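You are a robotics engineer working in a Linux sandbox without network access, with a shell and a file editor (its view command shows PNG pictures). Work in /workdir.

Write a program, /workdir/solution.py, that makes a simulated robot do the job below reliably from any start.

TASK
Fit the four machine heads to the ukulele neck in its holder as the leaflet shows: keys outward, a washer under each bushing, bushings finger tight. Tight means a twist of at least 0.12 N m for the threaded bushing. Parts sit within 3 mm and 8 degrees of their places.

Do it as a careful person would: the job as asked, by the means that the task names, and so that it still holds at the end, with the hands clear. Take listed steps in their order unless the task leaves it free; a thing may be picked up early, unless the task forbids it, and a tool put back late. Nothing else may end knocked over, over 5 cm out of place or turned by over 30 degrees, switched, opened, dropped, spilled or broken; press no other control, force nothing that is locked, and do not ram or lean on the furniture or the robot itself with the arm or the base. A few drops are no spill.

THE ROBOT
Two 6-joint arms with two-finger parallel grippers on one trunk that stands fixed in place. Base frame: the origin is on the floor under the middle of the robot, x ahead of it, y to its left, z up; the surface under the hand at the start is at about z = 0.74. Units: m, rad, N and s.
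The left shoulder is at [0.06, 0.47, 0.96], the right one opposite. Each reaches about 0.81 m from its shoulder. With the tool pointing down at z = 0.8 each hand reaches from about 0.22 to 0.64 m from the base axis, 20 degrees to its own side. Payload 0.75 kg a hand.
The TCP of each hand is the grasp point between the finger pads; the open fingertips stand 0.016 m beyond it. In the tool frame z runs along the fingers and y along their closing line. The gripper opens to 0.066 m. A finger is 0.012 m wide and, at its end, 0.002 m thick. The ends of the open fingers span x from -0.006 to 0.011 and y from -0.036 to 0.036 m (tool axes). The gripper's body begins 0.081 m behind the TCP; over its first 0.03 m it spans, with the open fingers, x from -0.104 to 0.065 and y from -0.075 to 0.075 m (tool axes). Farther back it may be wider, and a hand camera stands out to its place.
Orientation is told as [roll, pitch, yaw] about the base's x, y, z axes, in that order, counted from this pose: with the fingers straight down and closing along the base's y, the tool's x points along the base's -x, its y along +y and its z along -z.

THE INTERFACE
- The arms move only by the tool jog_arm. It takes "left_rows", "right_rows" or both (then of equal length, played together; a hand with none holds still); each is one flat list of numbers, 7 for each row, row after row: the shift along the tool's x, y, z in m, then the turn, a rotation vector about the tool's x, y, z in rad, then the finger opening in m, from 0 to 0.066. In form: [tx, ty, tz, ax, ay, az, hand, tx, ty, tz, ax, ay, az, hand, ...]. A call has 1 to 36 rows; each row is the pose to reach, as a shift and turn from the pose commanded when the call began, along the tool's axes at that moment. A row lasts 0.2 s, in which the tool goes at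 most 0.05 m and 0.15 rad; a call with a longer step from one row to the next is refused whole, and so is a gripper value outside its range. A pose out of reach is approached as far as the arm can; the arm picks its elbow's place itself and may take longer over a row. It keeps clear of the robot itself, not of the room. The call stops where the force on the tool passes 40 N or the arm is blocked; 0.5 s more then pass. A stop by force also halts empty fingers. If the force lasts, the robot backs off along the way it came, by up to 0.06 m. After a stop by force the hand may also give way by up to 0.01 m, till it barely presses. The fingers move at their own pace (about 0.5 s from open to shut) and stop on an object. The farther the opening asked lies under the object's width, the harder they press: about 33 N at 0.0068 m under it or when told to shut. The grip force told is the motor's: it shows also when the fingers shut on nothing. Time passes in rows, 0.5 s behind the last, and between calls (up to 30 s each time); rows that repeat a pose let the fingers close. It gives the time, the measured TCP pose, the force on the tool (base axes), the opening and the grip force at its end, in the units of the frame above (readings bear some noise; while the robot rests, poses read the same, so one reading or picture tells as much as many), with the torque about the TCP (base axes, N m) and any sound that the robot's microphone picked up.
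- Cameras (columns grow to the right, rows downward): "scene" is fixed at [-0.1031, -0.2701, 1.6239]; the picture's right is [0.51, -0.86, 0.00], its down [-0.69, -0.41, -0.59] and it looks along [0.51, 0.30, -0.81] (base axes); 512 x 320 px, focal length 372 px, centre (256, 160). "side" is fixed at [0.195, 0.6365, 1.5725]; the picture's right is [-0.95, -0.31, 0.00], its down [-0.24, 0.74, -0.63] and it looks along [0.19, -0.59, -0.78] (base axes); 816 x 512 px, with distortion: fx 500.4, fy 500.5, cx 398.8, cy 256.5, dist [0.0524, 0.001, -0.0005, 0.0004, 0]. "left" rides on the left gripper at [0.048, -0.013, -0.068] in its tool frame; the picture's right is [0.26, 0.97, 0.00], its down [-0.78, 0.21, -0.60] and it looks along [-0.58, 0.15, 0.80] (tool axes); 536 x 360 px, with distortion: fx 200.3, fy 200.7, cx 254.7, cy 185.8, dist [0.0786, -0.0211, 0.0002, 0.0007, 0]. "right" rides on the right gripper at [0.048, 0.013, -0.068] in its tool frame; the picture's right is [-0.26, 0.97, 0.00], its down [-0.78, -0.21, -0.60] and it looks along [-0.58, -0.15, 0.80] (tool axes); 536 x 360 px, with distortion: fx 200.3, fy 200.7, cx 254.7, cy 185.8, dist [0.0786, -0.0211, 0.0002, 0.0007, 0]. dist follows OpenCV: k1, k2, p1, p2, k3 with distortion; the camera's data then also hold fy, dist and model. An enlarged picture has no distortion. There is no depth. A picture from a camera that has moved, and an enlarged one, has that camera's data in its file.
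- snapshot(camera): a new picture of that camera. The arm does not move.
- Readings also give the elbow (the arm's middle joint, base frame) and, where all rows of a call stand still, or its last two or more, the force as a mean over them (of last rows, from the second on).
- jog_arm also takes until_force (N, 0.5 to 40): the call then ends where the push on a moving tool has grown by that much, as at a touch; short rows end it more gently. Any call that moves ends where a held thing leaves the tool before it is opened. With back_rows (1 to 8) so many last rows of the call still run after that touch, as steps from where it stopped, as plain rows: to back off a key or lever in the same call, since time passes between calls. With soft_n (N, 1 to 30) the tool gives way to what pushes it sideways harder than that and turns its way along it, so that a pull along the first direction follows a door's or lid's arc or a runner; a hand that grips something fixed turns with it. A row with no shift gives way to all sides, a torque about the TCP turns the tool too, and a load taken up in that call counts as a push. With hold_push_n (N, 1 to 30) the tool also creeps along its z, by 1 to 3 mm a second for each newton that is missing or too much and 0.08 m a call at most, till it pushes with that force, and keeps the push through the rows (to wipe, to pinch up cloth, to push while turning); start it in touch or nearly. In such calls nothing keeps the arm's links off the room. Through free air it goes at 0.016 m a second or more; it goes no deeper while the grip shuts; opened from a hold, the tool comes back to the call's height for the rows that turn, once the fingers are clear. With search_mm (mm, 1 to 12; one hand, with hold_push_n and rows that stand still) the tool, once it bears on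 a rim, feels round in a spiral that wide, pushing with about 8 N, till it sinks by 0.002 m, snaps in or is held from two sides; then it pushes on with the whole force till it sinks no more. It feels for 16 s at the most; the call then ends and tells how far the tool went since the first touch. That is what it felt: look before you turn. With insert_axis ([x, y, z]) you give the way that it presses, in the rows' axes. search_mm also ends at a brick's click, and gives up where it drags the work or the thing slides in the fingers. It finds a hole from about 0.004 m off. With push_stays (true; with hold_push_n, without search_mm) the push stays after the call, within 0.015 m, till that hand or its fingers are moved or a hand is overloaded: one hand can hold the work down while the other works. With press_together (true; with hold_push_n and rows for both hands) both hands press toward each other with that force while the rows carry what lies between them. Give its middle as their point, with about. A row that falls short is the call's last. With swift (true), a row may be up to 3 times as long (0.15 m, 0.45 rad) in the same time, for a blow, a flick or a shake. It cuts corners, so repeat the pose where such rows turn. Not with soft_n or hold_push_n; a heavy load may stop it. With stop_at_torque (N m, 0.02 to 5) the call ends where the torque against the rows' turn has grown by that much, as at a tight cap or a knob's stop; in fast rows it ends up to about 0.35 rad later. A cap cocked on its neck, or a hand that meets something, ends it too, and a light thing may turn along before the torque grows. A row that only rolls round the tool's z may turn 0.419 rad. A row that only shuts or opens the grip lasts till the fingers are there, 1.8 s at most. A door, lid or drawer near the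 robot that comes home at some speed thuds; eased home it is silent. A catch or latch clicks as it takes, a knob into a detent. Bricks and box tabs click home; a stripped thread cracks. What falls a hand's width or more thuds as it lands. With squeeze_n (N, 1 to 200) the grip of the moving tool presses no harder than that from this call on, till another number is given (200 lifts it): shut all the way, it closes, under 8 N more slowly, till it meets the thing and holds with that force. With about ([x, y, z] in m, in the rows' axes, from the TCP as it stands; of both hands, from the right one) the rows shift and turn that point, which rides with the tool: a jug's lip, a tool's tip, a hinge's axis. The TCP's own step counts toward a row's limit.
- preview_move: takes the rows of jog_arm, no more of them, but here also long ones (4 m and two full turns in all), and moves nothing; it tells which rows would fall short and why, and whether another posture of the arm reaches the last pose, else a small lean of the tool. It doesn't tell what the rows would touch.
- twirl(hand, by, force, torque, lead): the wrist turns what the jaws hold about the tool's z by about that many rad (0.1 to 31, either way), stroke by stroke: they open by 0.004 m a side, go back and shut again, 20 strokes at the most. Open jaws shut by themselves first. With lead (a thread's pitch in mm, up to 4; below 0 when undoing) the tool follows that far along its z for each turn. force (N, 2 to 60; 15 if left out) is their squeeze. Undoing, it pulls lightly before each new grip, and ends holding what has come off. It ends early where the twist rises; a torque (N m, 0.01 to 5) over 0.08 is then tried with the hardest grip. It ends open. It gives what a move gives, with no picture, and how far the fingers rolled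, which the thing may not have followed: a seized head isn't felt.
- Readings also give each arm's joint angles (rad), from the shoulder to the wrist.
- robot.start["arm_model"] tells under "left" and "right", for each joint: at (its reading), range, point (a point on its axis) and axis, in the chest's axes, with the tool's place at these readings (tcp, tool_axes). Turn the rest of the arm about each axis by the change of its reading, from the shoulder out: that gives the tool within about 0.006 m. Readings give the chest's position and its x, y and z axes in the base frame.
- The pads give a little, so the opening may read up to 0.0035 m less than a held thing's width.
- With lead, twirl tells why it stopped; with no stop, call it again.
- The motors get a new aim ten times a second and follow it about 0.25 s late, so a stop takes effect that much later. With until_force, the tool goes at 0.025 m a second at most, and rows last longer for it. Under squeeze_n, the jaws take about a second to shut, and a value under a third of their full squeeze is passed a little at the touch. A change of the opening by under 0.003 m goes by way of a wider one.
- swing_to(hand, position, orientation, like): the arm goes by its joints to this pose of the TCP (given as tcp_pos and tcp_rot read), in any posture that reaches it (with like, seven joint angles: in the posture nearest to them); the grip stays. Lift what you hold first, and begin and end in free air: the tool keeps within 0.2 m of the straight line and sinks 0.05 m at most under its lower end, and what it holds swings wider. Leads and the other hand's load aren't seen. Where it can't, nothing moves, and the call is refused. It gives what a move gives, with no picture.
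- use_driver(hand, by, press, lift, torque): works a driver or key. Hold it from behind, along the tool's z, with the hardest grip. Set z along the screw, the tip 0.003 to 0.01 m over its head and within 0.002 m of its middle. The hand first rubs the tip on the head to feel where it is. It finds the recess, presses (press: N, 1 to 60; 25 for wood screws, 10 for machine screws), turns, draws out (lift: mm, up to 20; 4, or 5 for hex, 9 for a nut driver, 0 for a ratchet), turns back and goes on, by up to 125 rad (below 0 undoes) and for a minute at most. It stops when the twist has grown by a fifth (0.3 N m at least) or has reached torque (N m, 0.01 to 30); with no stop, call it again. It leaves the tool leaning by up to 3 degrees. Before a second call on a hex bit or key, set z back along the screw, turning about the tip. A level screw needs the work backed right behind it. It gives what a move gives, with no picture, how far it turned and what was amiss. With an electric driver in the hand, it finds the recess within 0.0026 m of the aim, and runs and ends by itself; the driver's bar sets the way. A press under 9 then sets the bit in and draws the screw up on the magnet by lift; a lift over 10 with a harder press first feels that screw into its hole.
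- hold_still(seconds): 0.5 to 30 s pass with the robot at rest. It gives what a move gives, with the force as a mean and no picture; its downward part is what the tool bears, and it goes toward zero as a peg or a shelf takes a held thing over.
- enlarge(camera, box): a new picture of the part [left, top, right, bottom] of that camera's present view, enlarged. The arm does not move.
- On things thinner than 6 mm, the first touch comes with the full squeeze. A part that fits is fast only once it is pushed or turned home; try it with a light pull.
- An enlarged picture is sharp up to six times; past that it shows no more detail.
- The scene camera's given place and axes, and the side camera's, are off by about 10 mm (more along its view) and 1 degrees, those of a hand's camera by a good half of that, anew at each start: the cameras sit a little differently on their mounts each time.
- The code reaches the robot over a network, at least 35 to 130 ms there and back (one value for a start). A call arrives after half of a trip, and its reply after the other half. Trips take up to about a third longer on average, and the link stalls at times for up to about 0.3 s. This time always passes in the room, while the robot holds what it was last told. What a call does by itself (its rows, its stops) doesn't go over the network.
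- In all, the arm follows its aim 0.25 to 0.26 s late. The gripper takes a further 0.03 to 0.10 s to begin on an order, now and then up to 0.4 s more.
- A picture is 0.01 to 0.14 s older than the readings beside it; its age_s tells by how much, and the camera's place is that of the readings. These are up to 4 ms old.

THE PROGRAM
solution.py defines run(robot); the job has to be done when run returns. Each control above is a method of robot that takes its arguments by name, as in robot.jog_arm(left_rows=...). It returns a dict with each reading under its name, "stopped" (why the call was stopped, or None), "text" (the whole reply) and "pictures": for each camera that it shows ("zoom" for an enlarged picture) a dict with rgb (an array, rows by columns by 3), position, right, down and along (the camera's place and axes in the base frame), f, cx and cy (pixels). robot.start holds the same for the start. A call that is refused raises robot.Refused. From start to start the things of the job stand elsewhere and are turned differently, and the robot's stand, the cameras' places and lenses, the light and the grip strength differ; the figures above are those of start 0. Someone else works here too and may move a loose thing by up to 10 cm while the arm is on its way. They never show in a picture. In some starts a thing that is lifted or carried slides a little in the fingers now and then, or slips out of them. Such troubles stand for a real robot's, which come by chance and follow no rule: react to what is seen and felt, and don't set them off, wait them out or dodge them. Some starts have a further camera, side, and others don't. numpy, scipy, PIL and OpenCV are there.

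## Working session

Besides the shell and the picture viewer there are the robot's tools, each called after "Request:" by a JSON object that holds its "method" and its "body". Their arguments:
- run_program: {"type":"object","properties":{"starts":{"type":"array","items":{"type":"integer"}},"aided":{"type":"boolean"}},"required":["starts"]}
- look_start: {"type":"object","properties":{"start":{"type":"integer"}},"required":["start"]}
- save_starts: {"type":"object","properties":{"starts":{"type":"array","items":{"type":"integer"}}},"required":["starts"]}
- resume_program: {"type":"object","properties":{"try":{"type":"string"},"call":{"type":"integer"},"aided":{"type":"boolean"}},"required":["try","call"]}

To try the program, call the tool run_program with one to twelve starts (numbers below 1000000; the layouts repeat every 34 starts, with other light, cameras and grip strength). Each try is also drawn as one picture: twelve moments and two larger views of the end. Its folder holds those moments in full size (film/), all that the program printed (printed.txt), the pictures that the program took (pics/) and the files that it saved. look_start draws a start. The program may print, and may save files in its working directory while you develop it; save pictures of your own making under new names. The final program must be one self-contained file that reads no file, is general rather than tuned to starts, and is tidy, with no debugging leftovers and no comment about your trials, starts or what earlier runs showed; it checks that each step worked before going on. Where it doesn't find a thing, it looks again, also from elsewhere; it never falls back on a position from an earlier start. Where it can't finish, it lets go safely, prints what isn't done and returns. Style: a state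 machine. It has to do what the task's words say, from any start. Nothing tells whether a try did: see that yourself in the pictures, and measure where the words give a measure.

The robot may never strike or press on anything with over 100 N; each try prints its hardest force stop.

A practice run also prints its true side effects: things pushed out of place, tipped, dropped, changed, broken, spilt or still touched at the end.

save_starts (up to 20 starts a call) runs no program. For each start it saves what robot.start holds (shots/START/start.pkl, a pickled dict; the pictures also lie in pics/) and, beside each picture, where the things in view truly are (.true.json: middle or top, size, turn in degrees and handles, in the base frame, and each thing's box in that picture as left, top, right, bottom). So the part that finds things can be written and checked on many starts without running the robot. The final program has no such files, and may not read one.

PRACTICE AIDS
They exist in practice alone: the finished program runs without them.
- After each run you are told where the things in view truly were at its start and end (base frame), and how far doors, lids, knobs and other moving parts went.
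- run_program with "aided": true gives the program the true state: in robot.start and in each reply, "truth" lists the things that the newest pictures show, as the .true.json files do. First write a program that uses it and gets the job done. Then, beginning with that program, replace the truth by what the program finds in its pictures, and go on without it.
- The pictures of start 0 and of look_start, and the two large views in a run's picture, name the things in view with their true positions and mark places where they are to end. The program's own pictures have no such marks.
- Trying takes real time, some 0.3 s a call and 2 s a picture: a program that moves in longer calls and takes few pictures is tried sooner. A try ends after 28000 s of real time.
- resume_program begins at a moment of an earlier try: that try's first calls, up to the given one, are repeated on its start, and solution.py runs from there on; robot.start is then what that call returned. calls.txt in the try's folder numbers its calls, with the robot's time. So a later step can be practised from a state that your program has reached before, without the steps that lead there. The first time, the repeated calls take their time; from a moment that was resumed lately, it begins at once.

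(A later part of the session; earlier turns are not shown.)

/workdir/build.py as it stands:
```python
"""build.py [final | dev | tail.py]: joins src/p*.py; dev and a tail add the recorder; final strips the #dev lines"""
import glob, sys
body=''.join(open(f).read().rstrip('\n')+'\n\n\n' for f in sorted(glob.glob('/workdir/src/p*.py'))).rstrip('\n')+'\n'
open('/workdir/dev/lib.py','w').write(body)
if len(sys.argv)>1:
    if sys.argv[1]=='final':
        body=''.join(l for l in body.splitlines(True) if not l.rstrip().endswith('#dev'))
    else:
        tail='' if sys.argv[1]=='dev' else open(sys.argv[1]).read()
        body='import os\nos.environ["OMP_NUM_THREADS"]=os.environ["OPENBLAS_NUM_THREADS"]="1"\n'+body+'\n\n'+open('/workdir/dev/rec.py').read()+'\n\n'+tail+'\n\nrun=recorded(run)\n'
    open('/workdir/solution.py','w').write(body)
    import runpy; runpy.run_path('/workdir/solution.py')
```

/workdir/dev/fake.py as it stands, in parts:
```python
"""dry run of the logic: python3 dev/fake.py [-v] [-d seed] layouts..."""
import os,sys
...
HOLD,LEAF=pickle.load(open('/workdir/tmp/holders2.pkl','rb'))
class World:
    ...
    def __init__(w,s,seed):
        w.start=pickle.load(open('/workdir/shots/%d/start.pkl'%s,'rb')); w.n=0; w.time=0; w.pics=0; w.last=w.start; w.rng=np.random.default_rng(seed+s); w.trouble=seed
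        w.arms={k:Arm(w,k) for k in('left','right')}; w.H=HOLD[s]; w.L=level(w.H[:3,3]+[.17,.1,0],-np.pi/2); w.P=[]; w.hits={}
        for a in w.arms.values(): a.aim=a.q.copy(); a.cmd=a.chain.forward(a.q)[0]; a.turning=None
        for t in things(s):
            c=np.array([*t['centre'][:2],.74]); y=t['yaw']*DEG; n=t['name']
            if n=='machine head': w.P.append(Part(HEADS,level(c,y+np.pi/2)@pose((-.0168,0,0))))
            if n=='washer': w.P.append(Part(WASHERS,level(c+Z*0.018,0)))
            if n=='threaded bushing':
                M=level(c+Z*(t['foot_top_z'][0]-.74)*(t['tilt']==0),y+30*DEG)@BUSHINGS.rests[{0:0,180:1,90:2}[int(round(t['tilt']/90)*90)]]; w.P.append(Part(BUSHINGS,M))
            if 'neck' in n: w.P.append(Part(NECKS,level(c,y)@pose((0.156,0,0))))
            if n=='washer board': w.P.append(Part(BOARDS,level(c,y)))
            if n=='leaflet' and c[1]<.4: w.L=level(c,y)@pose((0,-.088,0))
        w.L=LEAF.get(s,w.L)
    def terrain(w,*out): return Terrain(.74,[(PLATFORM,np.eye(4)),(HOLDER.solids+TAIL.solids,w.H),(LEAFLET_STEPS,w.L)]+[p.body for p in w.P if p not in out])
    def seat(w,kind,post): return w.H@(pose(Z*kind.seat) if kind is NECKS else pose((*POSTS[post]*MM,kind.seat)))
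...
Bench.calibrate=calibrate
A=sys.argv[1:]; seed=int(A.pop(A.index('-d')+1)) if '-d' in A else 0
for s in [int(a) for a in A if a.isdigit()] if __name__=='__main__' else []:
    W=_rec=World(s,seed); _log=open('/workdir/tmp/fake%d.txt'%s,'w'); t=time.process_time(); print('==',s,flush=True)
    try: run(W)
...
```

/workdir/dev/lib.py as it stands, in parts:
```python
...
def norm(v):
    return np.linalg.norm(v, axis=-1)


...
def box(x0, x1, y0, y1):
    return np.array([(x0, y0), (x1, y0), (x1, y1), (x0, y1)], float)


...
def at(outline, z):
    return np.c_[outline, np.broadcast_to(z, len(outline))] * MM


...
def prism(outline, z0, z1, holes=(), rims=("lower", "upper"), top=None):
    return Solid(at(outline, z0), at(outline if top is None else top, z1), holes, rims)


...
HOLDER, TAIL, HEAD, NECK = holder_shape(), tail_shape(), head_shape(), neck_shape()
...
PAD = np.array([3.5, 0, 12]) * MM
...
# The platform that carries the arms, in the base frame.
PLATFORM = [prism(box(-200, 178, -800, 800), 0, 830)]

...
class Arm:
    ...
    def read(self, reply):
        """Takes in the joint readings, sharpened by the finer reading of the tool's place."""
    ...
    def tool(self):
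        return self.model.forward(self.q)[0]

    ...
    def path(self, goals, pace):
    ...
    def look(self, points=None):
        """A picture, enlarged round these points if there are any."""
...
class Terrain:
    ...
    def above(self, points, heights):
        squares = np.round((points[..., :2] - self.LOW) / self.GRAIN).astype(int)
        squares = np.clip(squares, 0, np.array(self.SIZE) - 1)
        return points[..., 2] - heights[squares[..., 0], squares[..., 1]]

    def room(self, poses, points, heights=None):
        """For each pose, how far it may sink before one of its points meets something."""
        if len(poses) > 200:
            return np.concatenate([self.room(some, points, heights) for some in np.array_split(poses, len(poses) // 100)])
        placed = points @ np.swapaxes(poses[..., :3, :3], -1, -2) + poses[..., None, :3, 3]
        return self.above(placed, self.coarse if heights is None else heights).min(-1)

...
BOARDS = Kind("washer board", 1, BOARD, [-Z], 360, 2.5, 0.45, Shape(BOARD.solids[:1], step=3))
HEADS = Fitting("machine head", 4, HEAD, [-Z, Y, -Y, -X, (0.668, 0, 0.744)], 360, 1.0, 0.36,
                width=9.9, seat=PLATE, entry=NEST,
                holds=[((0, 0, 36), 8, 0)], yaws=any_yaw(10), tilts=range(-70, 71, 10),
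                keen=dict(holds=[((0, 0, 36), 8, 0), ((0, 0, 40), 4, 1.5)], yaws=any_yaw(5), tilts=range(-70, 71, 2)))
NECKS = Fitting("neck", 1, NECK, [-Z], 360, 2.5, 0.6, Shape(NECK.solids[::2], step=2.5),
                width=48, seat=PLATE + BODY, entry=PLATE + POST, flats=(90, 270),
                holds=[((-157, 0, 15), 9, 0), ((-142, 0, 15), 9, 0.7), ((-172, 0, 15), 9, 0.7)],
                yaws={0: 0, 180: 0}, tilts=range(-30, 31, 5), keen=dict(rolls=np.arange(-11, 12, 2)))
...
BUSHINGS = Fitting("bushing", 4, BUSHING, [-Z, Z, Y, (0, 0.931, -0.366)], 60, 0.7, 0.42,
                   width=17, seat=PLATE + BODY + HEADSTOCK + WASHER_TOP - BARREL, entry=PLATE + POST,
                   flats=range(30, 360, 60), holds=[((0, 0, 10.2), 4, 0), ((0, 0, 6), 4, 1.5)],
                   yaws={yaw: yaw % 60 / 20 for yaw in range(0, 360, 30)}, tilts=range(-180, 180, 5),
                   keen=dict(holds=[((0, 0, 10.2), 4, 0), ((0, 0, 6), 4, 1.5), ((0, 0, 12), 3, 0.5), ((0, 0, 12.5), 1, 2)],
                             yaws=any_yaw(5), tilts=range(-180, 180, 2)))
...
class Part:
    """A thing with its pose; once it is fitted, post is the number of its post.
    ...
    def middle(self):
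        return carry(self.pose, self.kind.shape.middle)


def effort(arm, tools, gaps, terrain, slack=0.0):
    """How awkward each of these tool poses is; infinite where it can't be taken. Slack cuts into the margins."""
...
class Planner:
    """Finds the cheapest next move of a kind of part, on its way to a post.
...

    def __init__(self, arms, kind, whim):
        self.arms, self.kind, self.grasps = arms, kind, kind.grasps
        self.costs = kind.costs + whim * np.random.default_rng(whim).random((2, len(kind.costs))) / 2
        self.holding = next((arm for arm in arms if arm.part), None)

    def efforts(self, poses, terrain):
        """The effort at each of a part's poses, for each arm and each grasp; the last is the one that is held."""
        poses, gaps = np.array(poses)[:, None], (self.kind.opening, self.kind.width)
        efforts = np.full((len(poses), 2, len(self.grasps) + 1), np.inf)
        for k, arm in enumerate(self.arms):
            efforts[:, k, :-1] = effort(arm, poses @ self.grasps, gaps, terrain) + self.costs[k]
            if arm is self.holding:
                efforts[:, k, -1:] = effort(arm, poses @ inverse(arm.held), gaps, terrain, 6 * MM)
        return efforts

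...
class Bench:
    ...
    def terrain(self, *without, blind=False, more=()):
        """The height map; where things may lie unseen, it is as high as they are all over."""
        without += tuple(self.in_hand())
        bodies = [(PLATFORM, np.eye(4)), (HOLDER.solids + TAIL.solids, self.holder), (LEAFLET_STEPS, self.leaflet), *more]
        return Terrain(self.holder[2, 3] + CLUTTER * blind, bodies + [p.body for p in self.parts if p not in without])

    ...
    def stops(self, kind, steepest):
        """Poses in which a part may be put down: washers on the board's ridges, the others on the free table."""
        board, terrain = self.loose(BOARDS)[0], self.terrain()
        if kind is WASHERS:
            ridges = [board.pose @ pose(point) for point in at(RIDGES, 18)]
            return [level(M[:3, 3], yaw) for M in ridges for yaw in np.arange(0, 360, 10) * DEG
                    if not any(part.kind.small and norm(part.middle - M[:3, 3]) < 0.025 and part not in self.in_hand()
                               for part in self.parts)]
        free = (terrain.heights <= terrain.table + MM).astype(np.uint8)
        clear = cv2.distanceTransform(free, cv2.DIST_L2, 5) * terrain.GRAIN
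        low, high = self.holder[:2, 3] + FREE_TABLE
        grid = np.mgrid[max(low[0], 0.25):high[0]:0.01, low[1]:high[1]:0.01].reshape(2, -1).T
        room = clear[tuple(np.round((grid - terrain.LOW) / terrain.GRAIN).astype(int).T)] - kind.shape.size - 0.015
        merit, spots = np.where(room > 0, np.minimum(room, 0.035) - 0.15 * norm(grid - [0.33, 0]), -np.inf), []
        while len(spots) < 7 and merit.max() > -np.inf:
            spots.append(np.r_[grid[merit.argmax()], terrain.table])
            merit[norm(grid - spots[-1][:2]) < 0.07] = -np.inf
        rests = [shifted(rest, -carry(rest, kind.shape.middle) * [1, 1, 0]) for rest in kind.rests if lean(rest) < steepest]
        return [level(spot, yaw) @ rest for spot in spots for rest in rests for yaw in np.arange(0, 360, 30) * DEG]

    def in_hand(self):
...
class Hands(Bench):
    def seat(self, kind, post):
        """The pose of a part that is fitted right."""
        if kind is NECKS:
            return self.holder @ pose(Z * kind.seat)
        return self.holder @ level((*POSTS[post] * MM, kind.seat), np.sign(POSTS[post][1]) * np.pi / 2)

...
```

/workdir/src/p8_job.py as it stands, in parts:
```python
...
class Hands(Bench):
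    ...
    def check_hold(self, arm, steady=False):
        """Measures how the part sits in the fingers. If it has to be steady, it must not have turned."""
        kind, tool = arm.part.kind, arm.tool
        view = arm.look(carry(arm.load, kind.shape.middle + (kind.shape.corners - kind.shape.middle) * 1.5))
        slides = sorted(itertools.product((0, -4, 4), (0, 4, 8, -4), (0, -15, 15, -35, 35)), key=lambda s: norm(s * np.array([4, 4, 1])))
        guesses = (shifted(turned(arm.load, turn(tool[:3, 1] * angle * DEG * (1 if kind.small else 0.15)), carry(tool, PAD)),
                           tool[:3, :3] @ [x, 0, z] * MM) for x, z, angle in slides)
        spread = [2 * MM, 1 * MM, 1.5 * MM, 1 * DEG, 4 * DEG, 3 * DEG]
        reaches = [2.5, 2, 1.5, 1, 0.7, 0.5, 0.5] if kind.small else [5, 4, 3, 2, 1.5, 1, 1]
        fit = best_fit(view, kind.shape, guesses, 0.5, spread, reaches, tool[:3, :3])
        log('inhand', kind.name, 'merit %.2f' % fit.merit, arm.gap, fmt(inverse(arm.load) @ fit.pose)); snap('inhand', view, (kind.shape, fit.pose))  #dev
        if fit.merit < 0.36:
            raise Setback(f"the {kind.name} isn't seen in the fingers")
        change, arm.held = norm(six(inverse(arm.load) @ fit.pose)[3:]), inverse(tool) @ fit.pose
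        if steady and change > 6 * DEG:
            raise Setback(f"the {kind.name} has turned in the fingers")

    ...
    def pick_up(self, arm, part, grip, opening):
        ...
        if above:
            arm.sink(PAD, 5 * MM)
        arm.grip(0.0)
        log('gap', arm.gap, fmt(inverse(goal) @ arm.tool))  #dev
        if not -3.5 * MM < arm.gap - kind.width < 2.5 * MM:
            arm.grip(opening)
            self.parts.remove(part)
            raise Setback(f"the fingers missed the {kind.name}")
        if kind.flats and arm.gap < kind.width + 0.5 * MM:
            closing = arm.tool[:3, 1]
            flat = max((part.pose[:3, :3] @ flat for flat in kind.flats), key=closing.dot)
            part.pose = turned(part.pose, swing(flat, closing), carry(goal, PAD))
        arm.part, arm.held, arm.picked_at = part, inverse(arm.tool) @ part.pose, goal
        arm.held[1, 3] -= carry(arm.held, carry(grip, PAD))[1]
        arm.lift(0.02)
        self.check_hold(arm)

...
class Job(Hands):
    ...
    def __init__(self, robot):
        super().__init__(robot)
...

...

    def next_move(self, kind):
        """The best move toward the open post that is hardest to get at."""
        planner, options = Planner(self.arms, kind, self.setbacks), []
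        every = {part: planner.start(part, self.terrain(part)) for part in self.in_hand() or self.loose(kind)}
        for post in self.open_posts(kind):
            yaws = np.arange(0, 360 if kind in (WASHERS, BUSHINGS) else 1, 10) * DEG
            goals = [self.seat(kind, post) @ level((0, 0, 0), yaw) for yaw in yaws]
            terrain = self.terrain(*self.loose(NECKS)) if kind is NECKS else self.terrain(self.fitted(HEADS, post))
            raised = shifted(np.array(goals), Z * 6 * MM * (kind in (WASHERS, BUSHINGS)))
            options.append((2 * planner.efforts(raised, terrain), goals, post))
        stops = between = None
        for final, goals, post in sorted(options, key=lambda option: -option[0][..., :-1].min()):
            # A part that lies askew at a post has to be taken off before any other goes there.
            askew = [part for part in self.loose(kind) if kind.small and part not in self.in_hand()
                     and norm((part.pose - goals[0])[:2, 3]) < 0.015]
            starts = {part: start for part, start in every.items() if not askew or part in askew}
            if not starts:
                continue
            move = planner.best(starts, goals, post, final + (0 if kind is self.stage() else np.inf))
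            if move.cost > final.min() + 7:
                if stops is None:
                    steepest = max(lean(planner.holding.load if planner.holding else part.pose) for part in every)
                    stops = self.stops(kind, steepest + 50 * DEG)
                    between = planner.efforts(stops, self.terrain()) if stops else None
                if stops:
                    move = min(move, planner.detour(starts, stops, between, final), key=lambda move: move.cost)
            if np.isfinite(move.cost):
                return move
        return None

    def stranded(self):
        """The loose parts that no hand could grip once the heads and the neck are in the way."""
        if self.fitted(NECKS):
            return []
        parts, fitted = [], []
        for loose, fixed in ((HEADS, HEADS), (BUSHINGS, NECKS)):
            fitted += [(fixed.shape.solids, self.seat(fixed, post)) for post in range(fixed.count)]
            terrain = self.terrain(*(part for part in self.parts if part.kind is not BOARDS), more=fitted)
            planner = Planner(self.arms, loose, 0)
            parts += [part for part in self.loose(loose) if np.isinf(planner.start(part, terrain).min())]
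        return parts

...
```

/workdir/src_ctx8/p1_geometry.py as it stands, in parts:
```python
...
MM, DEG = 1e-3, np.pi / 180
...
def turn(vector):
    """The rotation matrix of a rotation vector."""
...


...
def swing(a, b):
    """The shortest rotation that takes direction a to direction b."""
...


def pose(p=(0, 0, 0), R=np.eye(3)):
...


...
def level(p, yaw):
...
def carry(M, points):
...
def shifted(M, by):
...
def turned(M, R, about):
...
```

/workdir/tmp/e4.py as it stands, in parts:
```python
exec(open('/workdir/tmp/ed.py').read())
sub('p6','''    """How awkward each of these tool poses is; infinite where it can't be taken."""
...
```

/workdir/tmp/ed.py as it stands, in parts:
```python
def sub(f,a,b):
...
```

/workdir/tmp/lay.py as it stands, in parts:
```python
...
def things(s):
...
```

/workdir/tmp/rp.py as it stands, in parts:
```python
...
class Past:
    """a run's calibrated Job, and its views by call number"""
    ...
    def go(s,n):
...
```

```bash
cd /workdir && cat tmp/ed.py; sed -n '/def fit_neck/,/def room_to_turn/p' src/p8_job.py | sed -n 10,28p; cat > tmp/e1.py <<'EOF'
exec(open('/workdir/tmp/ed.py').read())
sub('p2b','prism(box(-200, 178, -800, 800), 0, 830)','prism(box(-200, 178, -800, 800), 0, 840)')
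sub('p6','''    def __init__(self, arms, kind, whim):
        self.arms, self.kind, self.grasps = arms, kind, kind.grasps
''','''    def __init__(self, arms, kind, whim=0, slack=0.0):
        self.arms, self.kind, self.grasps, self.slack = arms, kind, kind.grasps, slack
''')
sub('p6','effort(arm, poses @ self.grasps, gaps, terrain) + self.costs[k]','effort(arm, poses @ self.grasps, gaps, terrain, self.slack) + self.costs[k]')
sub('p6','gaps, terrain, 6 * MM)','gaps, terrain, 6 * MM + self.slack / 2)')
sub('p8','Planner(self.arms, loose, 0)','Planner(self.arms, loose)')
sub('p8','''    def next_move(self, kind):
        """The best move toward the open post that is hardest to get at."""
        planner, options = Planner(self.arms, kind, self.setbacks), []
''','''    def next_move(self, kind):
        """The best move that keeps all margins or, if there is none, that cuts into them."""
        return self.plan(kind, 0.0) or self.plan(kind, 6 * MM)

    def plan(self, kind, slack):
        """The best move toward the open post that is hardest to get at."""
        planner, options = Planner(self.arms, kind, self.setbacks, slack), []
''')
sub('p7','''        room = clear[tuple(np.round((grid - terrain.LOW) / terrain.GRAIN).astype(int).T)] - kind.shape.size - 0.015
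''','''        room = clear[tuple(np.round((grid - terrain.LOW) / terrain.GRAIN).astype(int).T)] - 0.03
''')
sub('p7','while len(spots) < 7 and','while len(spots) < 8 and')
sub('p7','''        return [level(spot, yaw) @ rest for spot in spots for rest in rests for yaw in np.arange(0, 360, 30) * DEG]
''','''        poses = (level(spot, yaw) @ rest for spot in spots for rest in rests for yaw in np.arange(0, 360, 30) * DEG)
        return [M for M in poses if terrain.room(M, kind.shape.points[::5]) > -MM]
''')
sub('p8','''        kind, tool = arm.part.kind, arm.tool
        view = arm.look(carry(arm.load, kind.shape.middle + (kind.shape.corners - kind.shape.middle) * 1.5))
''','''        kind, tool, load = arm.part.kind, arm.tool, arm.load
        if kind.flats and arm.gap < kind.width + 0.5 * MM:
            flat = max((load[:3, :3] @ flat for flat in kind.flats), key=tool[:3, 1].dot)
            load = turned(load, swing(flat, tool[:3, 1]), carry(tool, PAD))
        view = arm.look(carry(load, kind.shape.middle + (kind.shape.corners - kind.shape.middle) * 1.5))
''')
sub('p8','guesses = (shifted(turned(arm.load, turn(','guesses = (shifted(turned(load, turn(')
sub('p8','''        if kind.flats and arm.gap < kind.width + 0.5 * MM:
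            closing = arm.tool[:3, 1]
            flat = max((part.pose[:3, :3] @ flat for flat in kind.flats), key=closing.dot)
            part.pose = turned(part.pose, swing(flat, closing), carry(goal, PAD))
        arm.part,''','''        arm.part,''')
EOF
python3 tmp/e1.py; sed -n '/def turned/,/^$/p;/def swing/,/^$/p' src/p1_geometry.py
```

```text
def sub(f,a,b):
    import glob
    f=glob.glob('/workdir/src/'+f+'*')[0] if not f.endswith('.py') else '/workdir/src/'+f
    s=open(f).read(); assert s.count(a)==1,(f,a,s.count(a)); open(f,'w').write(s.replace(a,b))
            raise Setback("the other hand can't watch the neck")
        self.out.add(watcher)
        watcher.grip(WIDE)
        self.travel(watcher, tools[tools[:, 2, 2].argmin()], blind=True)

        def height_seen():
            arm.held = inverse(arm.tool) @ self.sight_neck(watcher, arm, arm.load)
            return arm.load[2, 3] - goal[2, 3]

        def lower(height, hover):
            """Takes the neck to a height over its seat, and returns by how much it is seen to stay above that."""
            self.bring(arm, goal, height, 0.004, learn=float(height > entry))
            if hover and arm.load[2, 3] - goal[2, 3] < height + 5 * MM:
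                arm.hover(goal[:3, 3] + Z * height, arm.held[:3, 3], 0.6 * MM)
            return height_seen() - height

        height_seen()
        for height, hover in ((entry + 5 * MM, True), (entry + 4 * MM, True), (entry - 6 * MM, False), (12 * MM, True)):
            if lower(height, hover) > 5 * MM and height < entry:
def swing(a, b):
    """The shortest rotation that takes direction a to direction b."""
    axis = np.cross(a, b)
    return turn(unit(axis) * np.arctan2(norm(axis), np.dot(a, b)))

def turned(M, R, about):
    return pose(about + R @ (M[:3, 3] - about), R @ M[:3, :3])
```

```bash
cd /workdir && python3 - <<'EOF'
s=open('dev/fake.py').read()
old="        w.L=LEAF.get(s,w.L)\n"
new=old+"""        if SHIFT is not None:
            d=np.r_[np.array(SHIFT)*MM-w.H[:2,3],0]; w.H=shifted(w.H,d); w.L=shifted(w.L,d)
            for p in w.P: p.pose=shifted(p.pose,d)
            def bad(p): return p.kind in (HEADS,BUSHINGS) and (p.middle[0]<.2 or min(norm(p.middle[:2]-[.06,y]) for y in (.47,-.47))>.71)
            for p in w.P:
                rest=p.pose
                while bad(p):
                    M=level(w.H[:3,3]+[w.rng.uniform(-.24,.15),w.rng.uniform(-.33,0),0],w.rng.uniform(0,7))@p.kind.rests[0]; T=w.terrain(p)
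                    if T.above(carry(M,p.kind.shape.points),T.coarse).min()>-1e-3: p.pose=M
"""
assert old in s; s=s.replace(old,new)
old="A=sys.argv[1:]; "
new=old+"SHIFT=tuple(map(int,A.pop(A.index('-s')+1).split(','))) if '-s' in A else None; TAG='_%d_%d'%SHIFT if SHIFT else ''; "
s=s.replace(old,new).replace("'/workdir/tmp/fake%d.txt'%s","'/workdir/tmp/fake%d%s.txt'%(s,TAG)").replace("print('==',s,flush=True)","print('==',s,TAG,flush=True)")
open('dev/fake.py','w').write(s)
EOF
python3 build.py; python3 - <<'EOF'
import sys; sys.path.insert(0,'/workdir/tmp')
from lay import things
import pickle, numpy as np
H,L=pickle.load(open('/workdir/tmp/holders2.pkl','rb'))
for s in range(20):
    T=things(s); h=H[s][:2,3]*1000
    g=lambda n:[np.round(np.array(t['centre'][:2])*1000-h).astype(int).tolist() for t in T if n in t['name']]
    print(s,np.round(h).astype(int),'neck',g('neck'),'board',g('washer board'),'heads',g('machine head'),'bush',g('bushing'))
EOF
```

```text
0 [454  19] neck [[-160, 150]] board [[-164, -219]] heads [[98, -123], [-71, 237], [31, -204], [13, -134]] bush [[80, -252], [99, -200], [-246, -134], [-72, -105]]
1 [507  77] neck [[-174, 162]] board [[-159, -200]] heads [[-29, -139], [130, -154], [39, -265], [-269, -144]] bush [[-52, -203], [-90, -332], [-184, -319], [70, -183]]
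2 [450  19] neck [[-171, 166]] board [[-180, -229]] heads [[1, -149], [48, -239], [112, -115], [-71, -257]] bush [[-169, -292], [-1, -334], [-203, -95], [170, -252]]
3 [457  62] neck [[-190, 210]] board [[-167, -212]] heads [[-62, -127], [103, -154], [0, -197], [-38, -279]] bush [[-66, -186], [46, -121], [-247, -192], [41, -290]]
4 [451  71] neck [[-142, 193]] board [[-161, -221]] heads [[20, -158], [201, -186], [-249, -17], [100, -201]] bush [[-203, -69], [-19, -117], [-54, -159], [-116, -78]]
5 [555  25] neck [[-162, 118]] board [[-165, -225]] heads [[-20, -123], [60, -183], [15, -293], [137, -298]] bush [[-43, -185], [70, -242], [123, -169], [-257, -245]]
6 [456  18] neck [[-182, 164]] board [[-180, -200]] heads [[179, -224], [-80, -297], [-36, -133], [58, -157]] bush [[200, -286], [-100, 116], [18, -216], [109, -233]]
7 [457 120] neck [[-172, 206]] board [[-183, -216]] heads [[-19, -164], [159, -252], [-64, -109], [20, -259]] bush [[-93, 70], [-153, -82], [38, -115], [-43, -217]]
8 [503  72] neck [[-173, 157]] board [[-167, -245]] heads [[-60, -109], [125, -122], [-8, -203], [9, -267]] bush [[107, -292], [61, -125], [25, -109], [-80, -283]]
9 [507  77] neck [[-167, 136]] board [[-155, -235]] heads [[-241, -9], [-45, -128], [174, -261], [74, -273]] bush [[-24, -236], [-84, 107], [-232, -224], [-97, -3]]
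10 [456  19] neck [[-211, 141]] board [[-150, -230]] heads [[-43, -151], [129, -254], [-37, -240], [109, -105]] bush [[43, -124], [-247, -147], [161, -167], [51, -183]]
11 [456  19] neck [[-187, 116]] board [[-193, -240]] heads [[-39, -286], [34, -158], [-49, -185], [180, -255]] bush [[-71, 226], [-42, -112], [83, -101], [-105, -245]]
12 [499 130] neck [[-193, 170]] board [[-159, -230]] heads [[-48, -240], [119, -132], [-15, -142], [32, -210]] bush [[-239, -271], [-225, -84], [-136, -335], [-91, -58]]
13 [463  17] neck [[-161, 136]] board [[-184, -200]] heads [[-50, -143], [60, -121], [150, -283], [148, -205]] bush [[-86, -93], [26, -218], [-249, -56], [-37, -278]]
14 [456  19] neck [[-156, 202]] board [[-166, -219]] heads [[176, -256], [83, -193], [47, -293], [-49, -177]] bush [[89, -122], [-64, -311], [-165, -61], [-209, -72]]
15 [510  64] neck [[-163, 194]] board [[-170, -214]] heads [[-14, -123], [107, -128], [-48, -228], [85, -211]] bush [[35, -295], [-87, -122], [-39, -317], [-85, -277]]
16 [508 -23] neck [[-161, 125]] board [[-168, -227]] heads [[-18, -219], [-1, -132], [-66, -297], [192, -168]] bush [[-255, -76], [234, -238], [0, -311], [-76, -139]]
17 [507  70] neck [[-194, 142]] board [[-151, -224]] heads [[-62, -280], [54, -170], [-39, -172], [124, -284]] bush [[-83, 200], [-237, -241], [107, -52], [44, -306]]
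18 [507 127] neck [[-176, 169]] board [[-174, -217]] heads [[17, -321], [108, -235], [61, -133], [-60, -256]] bush [[-57, -147], [59, -186], [-46, -187], [-246, -86]]
19 [504  67] neck [[-183, 136]] board [[-198, -235]] heads [[79, -265], [-84, -156], [3, -193], [-68, -290]] bush [[105, -217], [99, -96], [118, -39], [-98, -102]]
```

```bash
cd /workdir && (for c in "555,70 0 3 6 8 13" "555,-23 1 7 10 16" "505,20 4 9 12"; do python3 dev/fake.py -s $c; done > tmp/fa.txt 2>&1 &) ; for c in "555,120 2 11 14" "455,-23 5 15 17 19" "555,25 0 1 4 9 18"; do python3 dev/fake.py -s $c; done > tmp/fb.txt 2>&1; sleep 5; cut -c1-200 tmp/fa.txt tmp/fb.txt | uniq -c
```

```text
      1 == 0 _555_70
      1 Done: all parts are fitted and the bushings are tight.
      1    sh 1.097 wp 0.34 calls 1025 pics 223 sim 1862 cpu 47 fitted 13 tight 4 relays 6 maxcost 9.1 spanner [('l', '35'), ('l', '25'), ('l', '25'), ('l', '14')] hits {}
      1 == 3 _555_70
      1 Done: all parts are fitted and the bushings are tight.
      1    sh 1.105 wp 0.33 calls 1017 pics 217 sim 1827 cpu 48 fitted 13 tight 4 relays 6 maxcost 16.4 spanner [('l', '35'), ('l', '25'), ('l', '25'), ('l', '14')] hits {}
      1 == 6 _555_70
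      1 Done: all parts are fitted and the bushings are tight.
      1    sh 1.118 wp 0.25 calls 1005 pics 220 sim 1815 cpu 37 fitted 13 tight 4 relays 5 maxcost 12.7 spanner [('l', '35'), ('l', '25'), ('l', '25'), ('l', '14')] hits {}
      1 == 8 _555_70
      1 Done: all parts are fitted and the bushings are tight.
      1    sh 1.114 wp 0.37 calls 1025 pics 223 sim 1840 cpu 38 fitted 13 tight 4 relays 6 maxcost 9.4 spanner [('l', '35'), ('l', '25'), ('l', '25'), ('l', '14')] hits {}
      1 == 13 _555_70
      1 Done: all parts are fitted and the bushings are tight.
      1    sh 1.113 wp 0.35 calls 1000 pics 218 sim 1814 cpu 41 fitted 13 tight 4 relays 5 maxcost 10.4 spanner [('l', '35'), ('l', '25'), ('l', '25'), ('l', '14')] hits {}
      1 == 1 _555_-23
      1 Done: all parts are fitted and the bushings are tight.
      1    sh 1.088 wp 0.33 calls 923 pics 203 sim 1997 cpu 32 fitted 13 tight 4 relays 1 maxcost 8.8 spanner [('l', '45'), ('r', '35'), ('l', '35'), ('r', '25')] hits {}
      1 == 7 _555_-23
      1 Done: all parts are fitted and the bushings are tight.
      1    sh 1.091 wp 0.33 calls 951 pics 213 sim 2046 cpu 35 fitted 13 tight 4 relays 1 maxcost 7.8 spanner [('l', '45'), ('r', '35'), ('l', '35'), ('r', '25')] hits {}
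      1 == 10 _555_-23
      1 Done: all parts are fitted and the bushings are tight.
      1    sh 1.109 wp 0.33 calls 941 pics 204 sim 2030 cpu 40 fitted 13 tight 4 relays 2 maxcost 10.3 spanner [('l', '45'), ('r', '35'), ('l', '35'), ('r', '25')] hits {}
      1 == 16 _555_-23
      1 Done: all parts are fitted and the bushings are tight.
      1    sh 1.085 wp 0.33 calls 902 pics 196 sim 1974 cpu 31 fitted 13 tight 4 relays 0 maxcost 7.0 spanner [('l', '45'), ('r', '35'), ('l', '35'), ('r', '25')] hits {}
      1 == 4 _505_20
      1 Done: all parts are fitted and the bushings are tight.
      1    sh 1.074 wp 0.25 calls 978 pics 213 sim 1788 cpu 37 fitted 13 tight 4 relays 3 maxcost 34.5 spanner [('r', '29'), ('l', '25'), ('r', '20'), ('l', '14')] hits {}
      1 == 9 _505_20
      1 Done: all parts are fitted and the bushings are tight.
      1    sh 1.056 wp 0.46 calls 925 pics 202 sim 1704 cpu 25 fitted 13 tight 4 relays 0 maxcost 5.8 spanner [('r', '29'), ('l', '25'), ('r', '20'), ('l', '14')] hits {}
      1 == 12 _505_20
      1 Done: all parts are fitted and the bushings are tight.
      1    sh 1.105 wp 0.47 calls 912 pics 197 sim 1686 cpu 25 fitted 13 tight 4 relays 0 maxcost 6.7 spanner [('r', '29'), ('l', '25'), ('r', '20'), ('l', '14')] hits {}
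      1 == 2 _555_120
      1 Done: all parts are fitted and the bushings are tight.
      1    sh 1.087 wp 0.34 calls 1033 pics 222 sim 1697 cpu 47 fitted 13 tight 4 relays 8 maxcost 7.7 spanner [('l', '25'), ('l', '20'), ('l', '14'), ('l', '5')] hits {}
      1 == 11 _555_120
      1 Done: all parts are fitted and the bushings are tight.
      1    sh 1.101 wp 0.44 calls 1002 pics 221 sim 1651 cpu 41 fitted 13 tight 4 relays 5 maxcost 8.7 spanner [('l', '25'), ('l', '20'), ('l', '14'), ('l', '5')] hits {}
      1 == 14 _555_120
      1 Done: all parts are fitted and the bushings are tight.
      1    sh 1.114 wp 0.33 calls 1034 pics 226 sim 1724 cpu 45 fitted 13 tight 4 relays 7 maxcost 8.7 spanner [('l', '25'), ('l', '20'), ('l', '14'), ('l', '5')] hits {}
      1 == 5 _455_-23
      1 Done: all parts are fitted and the bushings are tight.
      1    sh 0.974 wp 0.34 calls 926 pics 205 sim 1566 cpu 30 fitted 13 tight 4 relays 0 maxcost 2.1 spanner [('l', '20'), ('l', '14'), ('r', '14'), ('r', '5')] hits {}
      1 == 15 _455_-23
      1 Done: all parts are fitted and the bushings are tight.
      1    sh 0.979 wp 0.36 calls 939 pics 201 sim 1574 cpu 37 fitted 13 tight 4 relays 2 maxcost 33.9 spanner [('l', '20'), ('l', '14'), ('r', '14'), ('r', '5')] hits {}
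      1 == 17 _455_-23
      1 Done: all parts are fitted and the bushings are tight.
      1    sh 1.056 wp 0.34 calls 920 pics 204 sim 1546 cpu 27 fitted 13 tight 4 relays 0 maxcost 3.4 spanner [('l', '20'), ('l', '14'), ('r', '14'), ('r', '5')] hits {}
      1 == 19 _455_-23
      1 Done: all parts are fitted and the bushings are tight.
      1    sh 1.085 wp 0.38 calls 945 pics 212 sim 1609 cpu 30 fitted 13 tight 4 relays 0 maxcost 2.9 spanner [('l', '20'), ('l', '14'), ('r', '14'), ('r', '5')] hits {}
      1 == 0 _555_25
      1 Done: all parts are fitted and the bushings are tight.
      1    sh 1.096 wp 0.33 calls 977 pics 216 sim 2079 cpu 38 fitted 13 tight 4 relays 3 maxcost 18.0 spanner [('r', '45'), ('l', '35'), ('r', '35'), ('l', '25')] hits {}
      1 == 1 _555_25
      1 Done: all parts are fitted and the bushings are tight.
      1    sh 1.097 wp 0.34 calls 970 pics 211 sim 2054 cpu 37 fitted 13 tight 4 relays 3 maxcost 9.2 spanner [('r', '45'), ('l', '35'), ('r', '35'), ('l', '25')] hits {}
      1 == 4 _555_25
      1 Done: all parts are fitted and the bushings are tight.
      1    sh 1.104 wp 0.34 calls 1024 pics 228 sim 2167 cpu 43 fitted 13 tight 4 relays 5 maxcost 35.3 spanner [('r', '45'), ('r', '35'), ('l', '35'), ('l', '25')] hits {}
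      1 == 9 _555_25
      1 Done: all parts are fitted and the bushings are tight.
      1    sh 1.128 wp 0.34 calls 985 pics 217 sim 2090 cpu 36 fitted 13 tight 4 relays 3 maxcost 15.4 spanner [('r', '45'), ('l', '35'), ('r', '35'), ('l', '25')] hits {}
      1 == 18 _555_25
      1 Done: all parts are fitted and the bushings are tight.
      1    sh 1.099 wp 0.34 calls 987 pics 214 sim 2059 cpu 36 fitted 13 tight 4 relays 4 maxcost 13.4 spanner [('r', '45'), ('r', '35'), ('l', '35'), ('l', '25')] hits {299: np.float64(-6.9)}
```

```bash
cd /workdir; grep -B6 -A3 "HIT" tmp/fake18_555_25.txt | cut -c1-170 | head -30; grep -B4 -A2 "HIT" tmp/fake1.txt | cut -c1-170 | head -14; grep -c "def plan" src/p8_job.py
```

```text
[290] STATE CHOOSE time 335.20000000000016 cpu 171
[290] PLAN washer left post 2 cost 9.5 from [ 344.27 -129.6   758.75] lean 0 tilt 40 to [577.74  52.22 788.  ] lean 0
[290] STATE PICK time 335.20000000000016 cpu 171
[294] examine washer merit 0.80 len 167 lean 0 [ 344.27 -129.6   758.75] [-0.77 -0.96  0.  ] mm [ 0. -0.  0.] deg 
[296]   hover [-0.23  0.72 -0.  ]
[297]   hover [-0.23  0.72 -0.  ]
[299] ** HIT left -6.909963289144283 [ 0.34 -0.13  0.77]
[299] ** HIT left -6.909963289144172 [ 0.34 -0.13  0.77]
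[299] gap 0.02 [2.4  0.97 1.21] mm [-0.23  0.32  0.19] deg
[301] inhand washer merit 0.80 0.02 [-0.68 -0.94 -0.11] mm [ 0.  0. -0.] deg
[301] STATE CHOOSE time 354.00000000000017 cpu 172
[260] STATE PICK time 323.20000000000005 cpu 12
[263] examine washer merit 0.80 len 167 lean 0 [ 324.09 -146.97  758.79] [-0.    0.01 -0.03] mm [0. 0. 0.] deg 
[265]   hover [-0.2   0.72 -0.  ]
[266]   hover [-0.2   0.72 -0.  ]
[268] ** HIT left -4.427898254489415 [ 0.32 -0.14  0.77]
[268] ** HIT left -4.427898254489415 [ 0.32 -0.14  0.77]
[268] gap 0.02 [2.36 1.   1.24] mm [-0.23  0.31  0.2 ] deg
[270] inhand washer merit 0.80 0.02 [-0.52 -0.97  0.04] mm [ 0. -0. -0.] deg
1
```

```bash
cd /workdir && cat > tmp/g2.py <<'EOF'
exec(open('/workdir/tmp/rp.py').read())
P=Past('035_start107'); J=P.J; P.go(280)
J.parts=[]
for p in (0,1,3):
    q=Part(HEADS,J.seat(HEADS,p)); q.post=p; J.parts.append(q)
J.parts+=[Part(BOARDS,level((.391,-.198,.7405),-90*DEG)),Part(NECKS,level((.390,.145,.7405),-92*DEG)@pose((.156,0,0)))]
J.parts+=[Part(BUSHINGS,level((x,y,.7405),0)) for x,y in ((.514,-.158),(.627,-.215),(.317,-.077),(.3,-.219))]
for x,y in ((.694,-.268),(.727,-.208)):
    h=Part(HEADS,level((x,y,.7405),-43*DEG)@pose((-.0168,0,0))); J.parts.append(h)
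    for slack in (0,.006):
        t=time.process_time(); m=J.plan(HEADS,slack); print(slack,m and (round(m.cost,1),m.arm.side,m.post,m.goal[:3,3]),time.process_time()-t)
    J.parts.remove(h)
print(sorted({tuple(np.round(carry(M,HEAD.middle)[:2]*1000)) for M in J.stops(HEADS,.5)}))
EOF
python3 tmp/g2.py
```

```text
0 (np.float64(9.9), 'right', None, array([0.3 , 0.08, 0.74])) 1.312315146
0.006 (np.float64(9.9), 'right', None, array([0.3 , 0.08, 0.74])) 1.4473468070000002
0 None 1.2445561879999998
0.006 (np.float64(13.4), 'right', None, array([0.3 , 0.08, 0.74])) 1.4775716390000007
[(np.float64(316.0), np.float64(4.0)), (np.float64(316.0), np.float64(84.0)), (np.float64(316.0), np.float64(164.0)), (np.float64(316.0), np.float64(234.0)), (np.float64(456.0), np.float64(134.0)), (np.float64(496.0), np.float64(-106.0)), (np.float64(516.0), np.float64(-236.0)), (np.float64(576.0), np.float64(-116.0))]
```

```bash
cd /workdir && python3 build.py dev && rm -rf src_ctx10 && cp -r src src_ctx10
```

```text
(no output)
```

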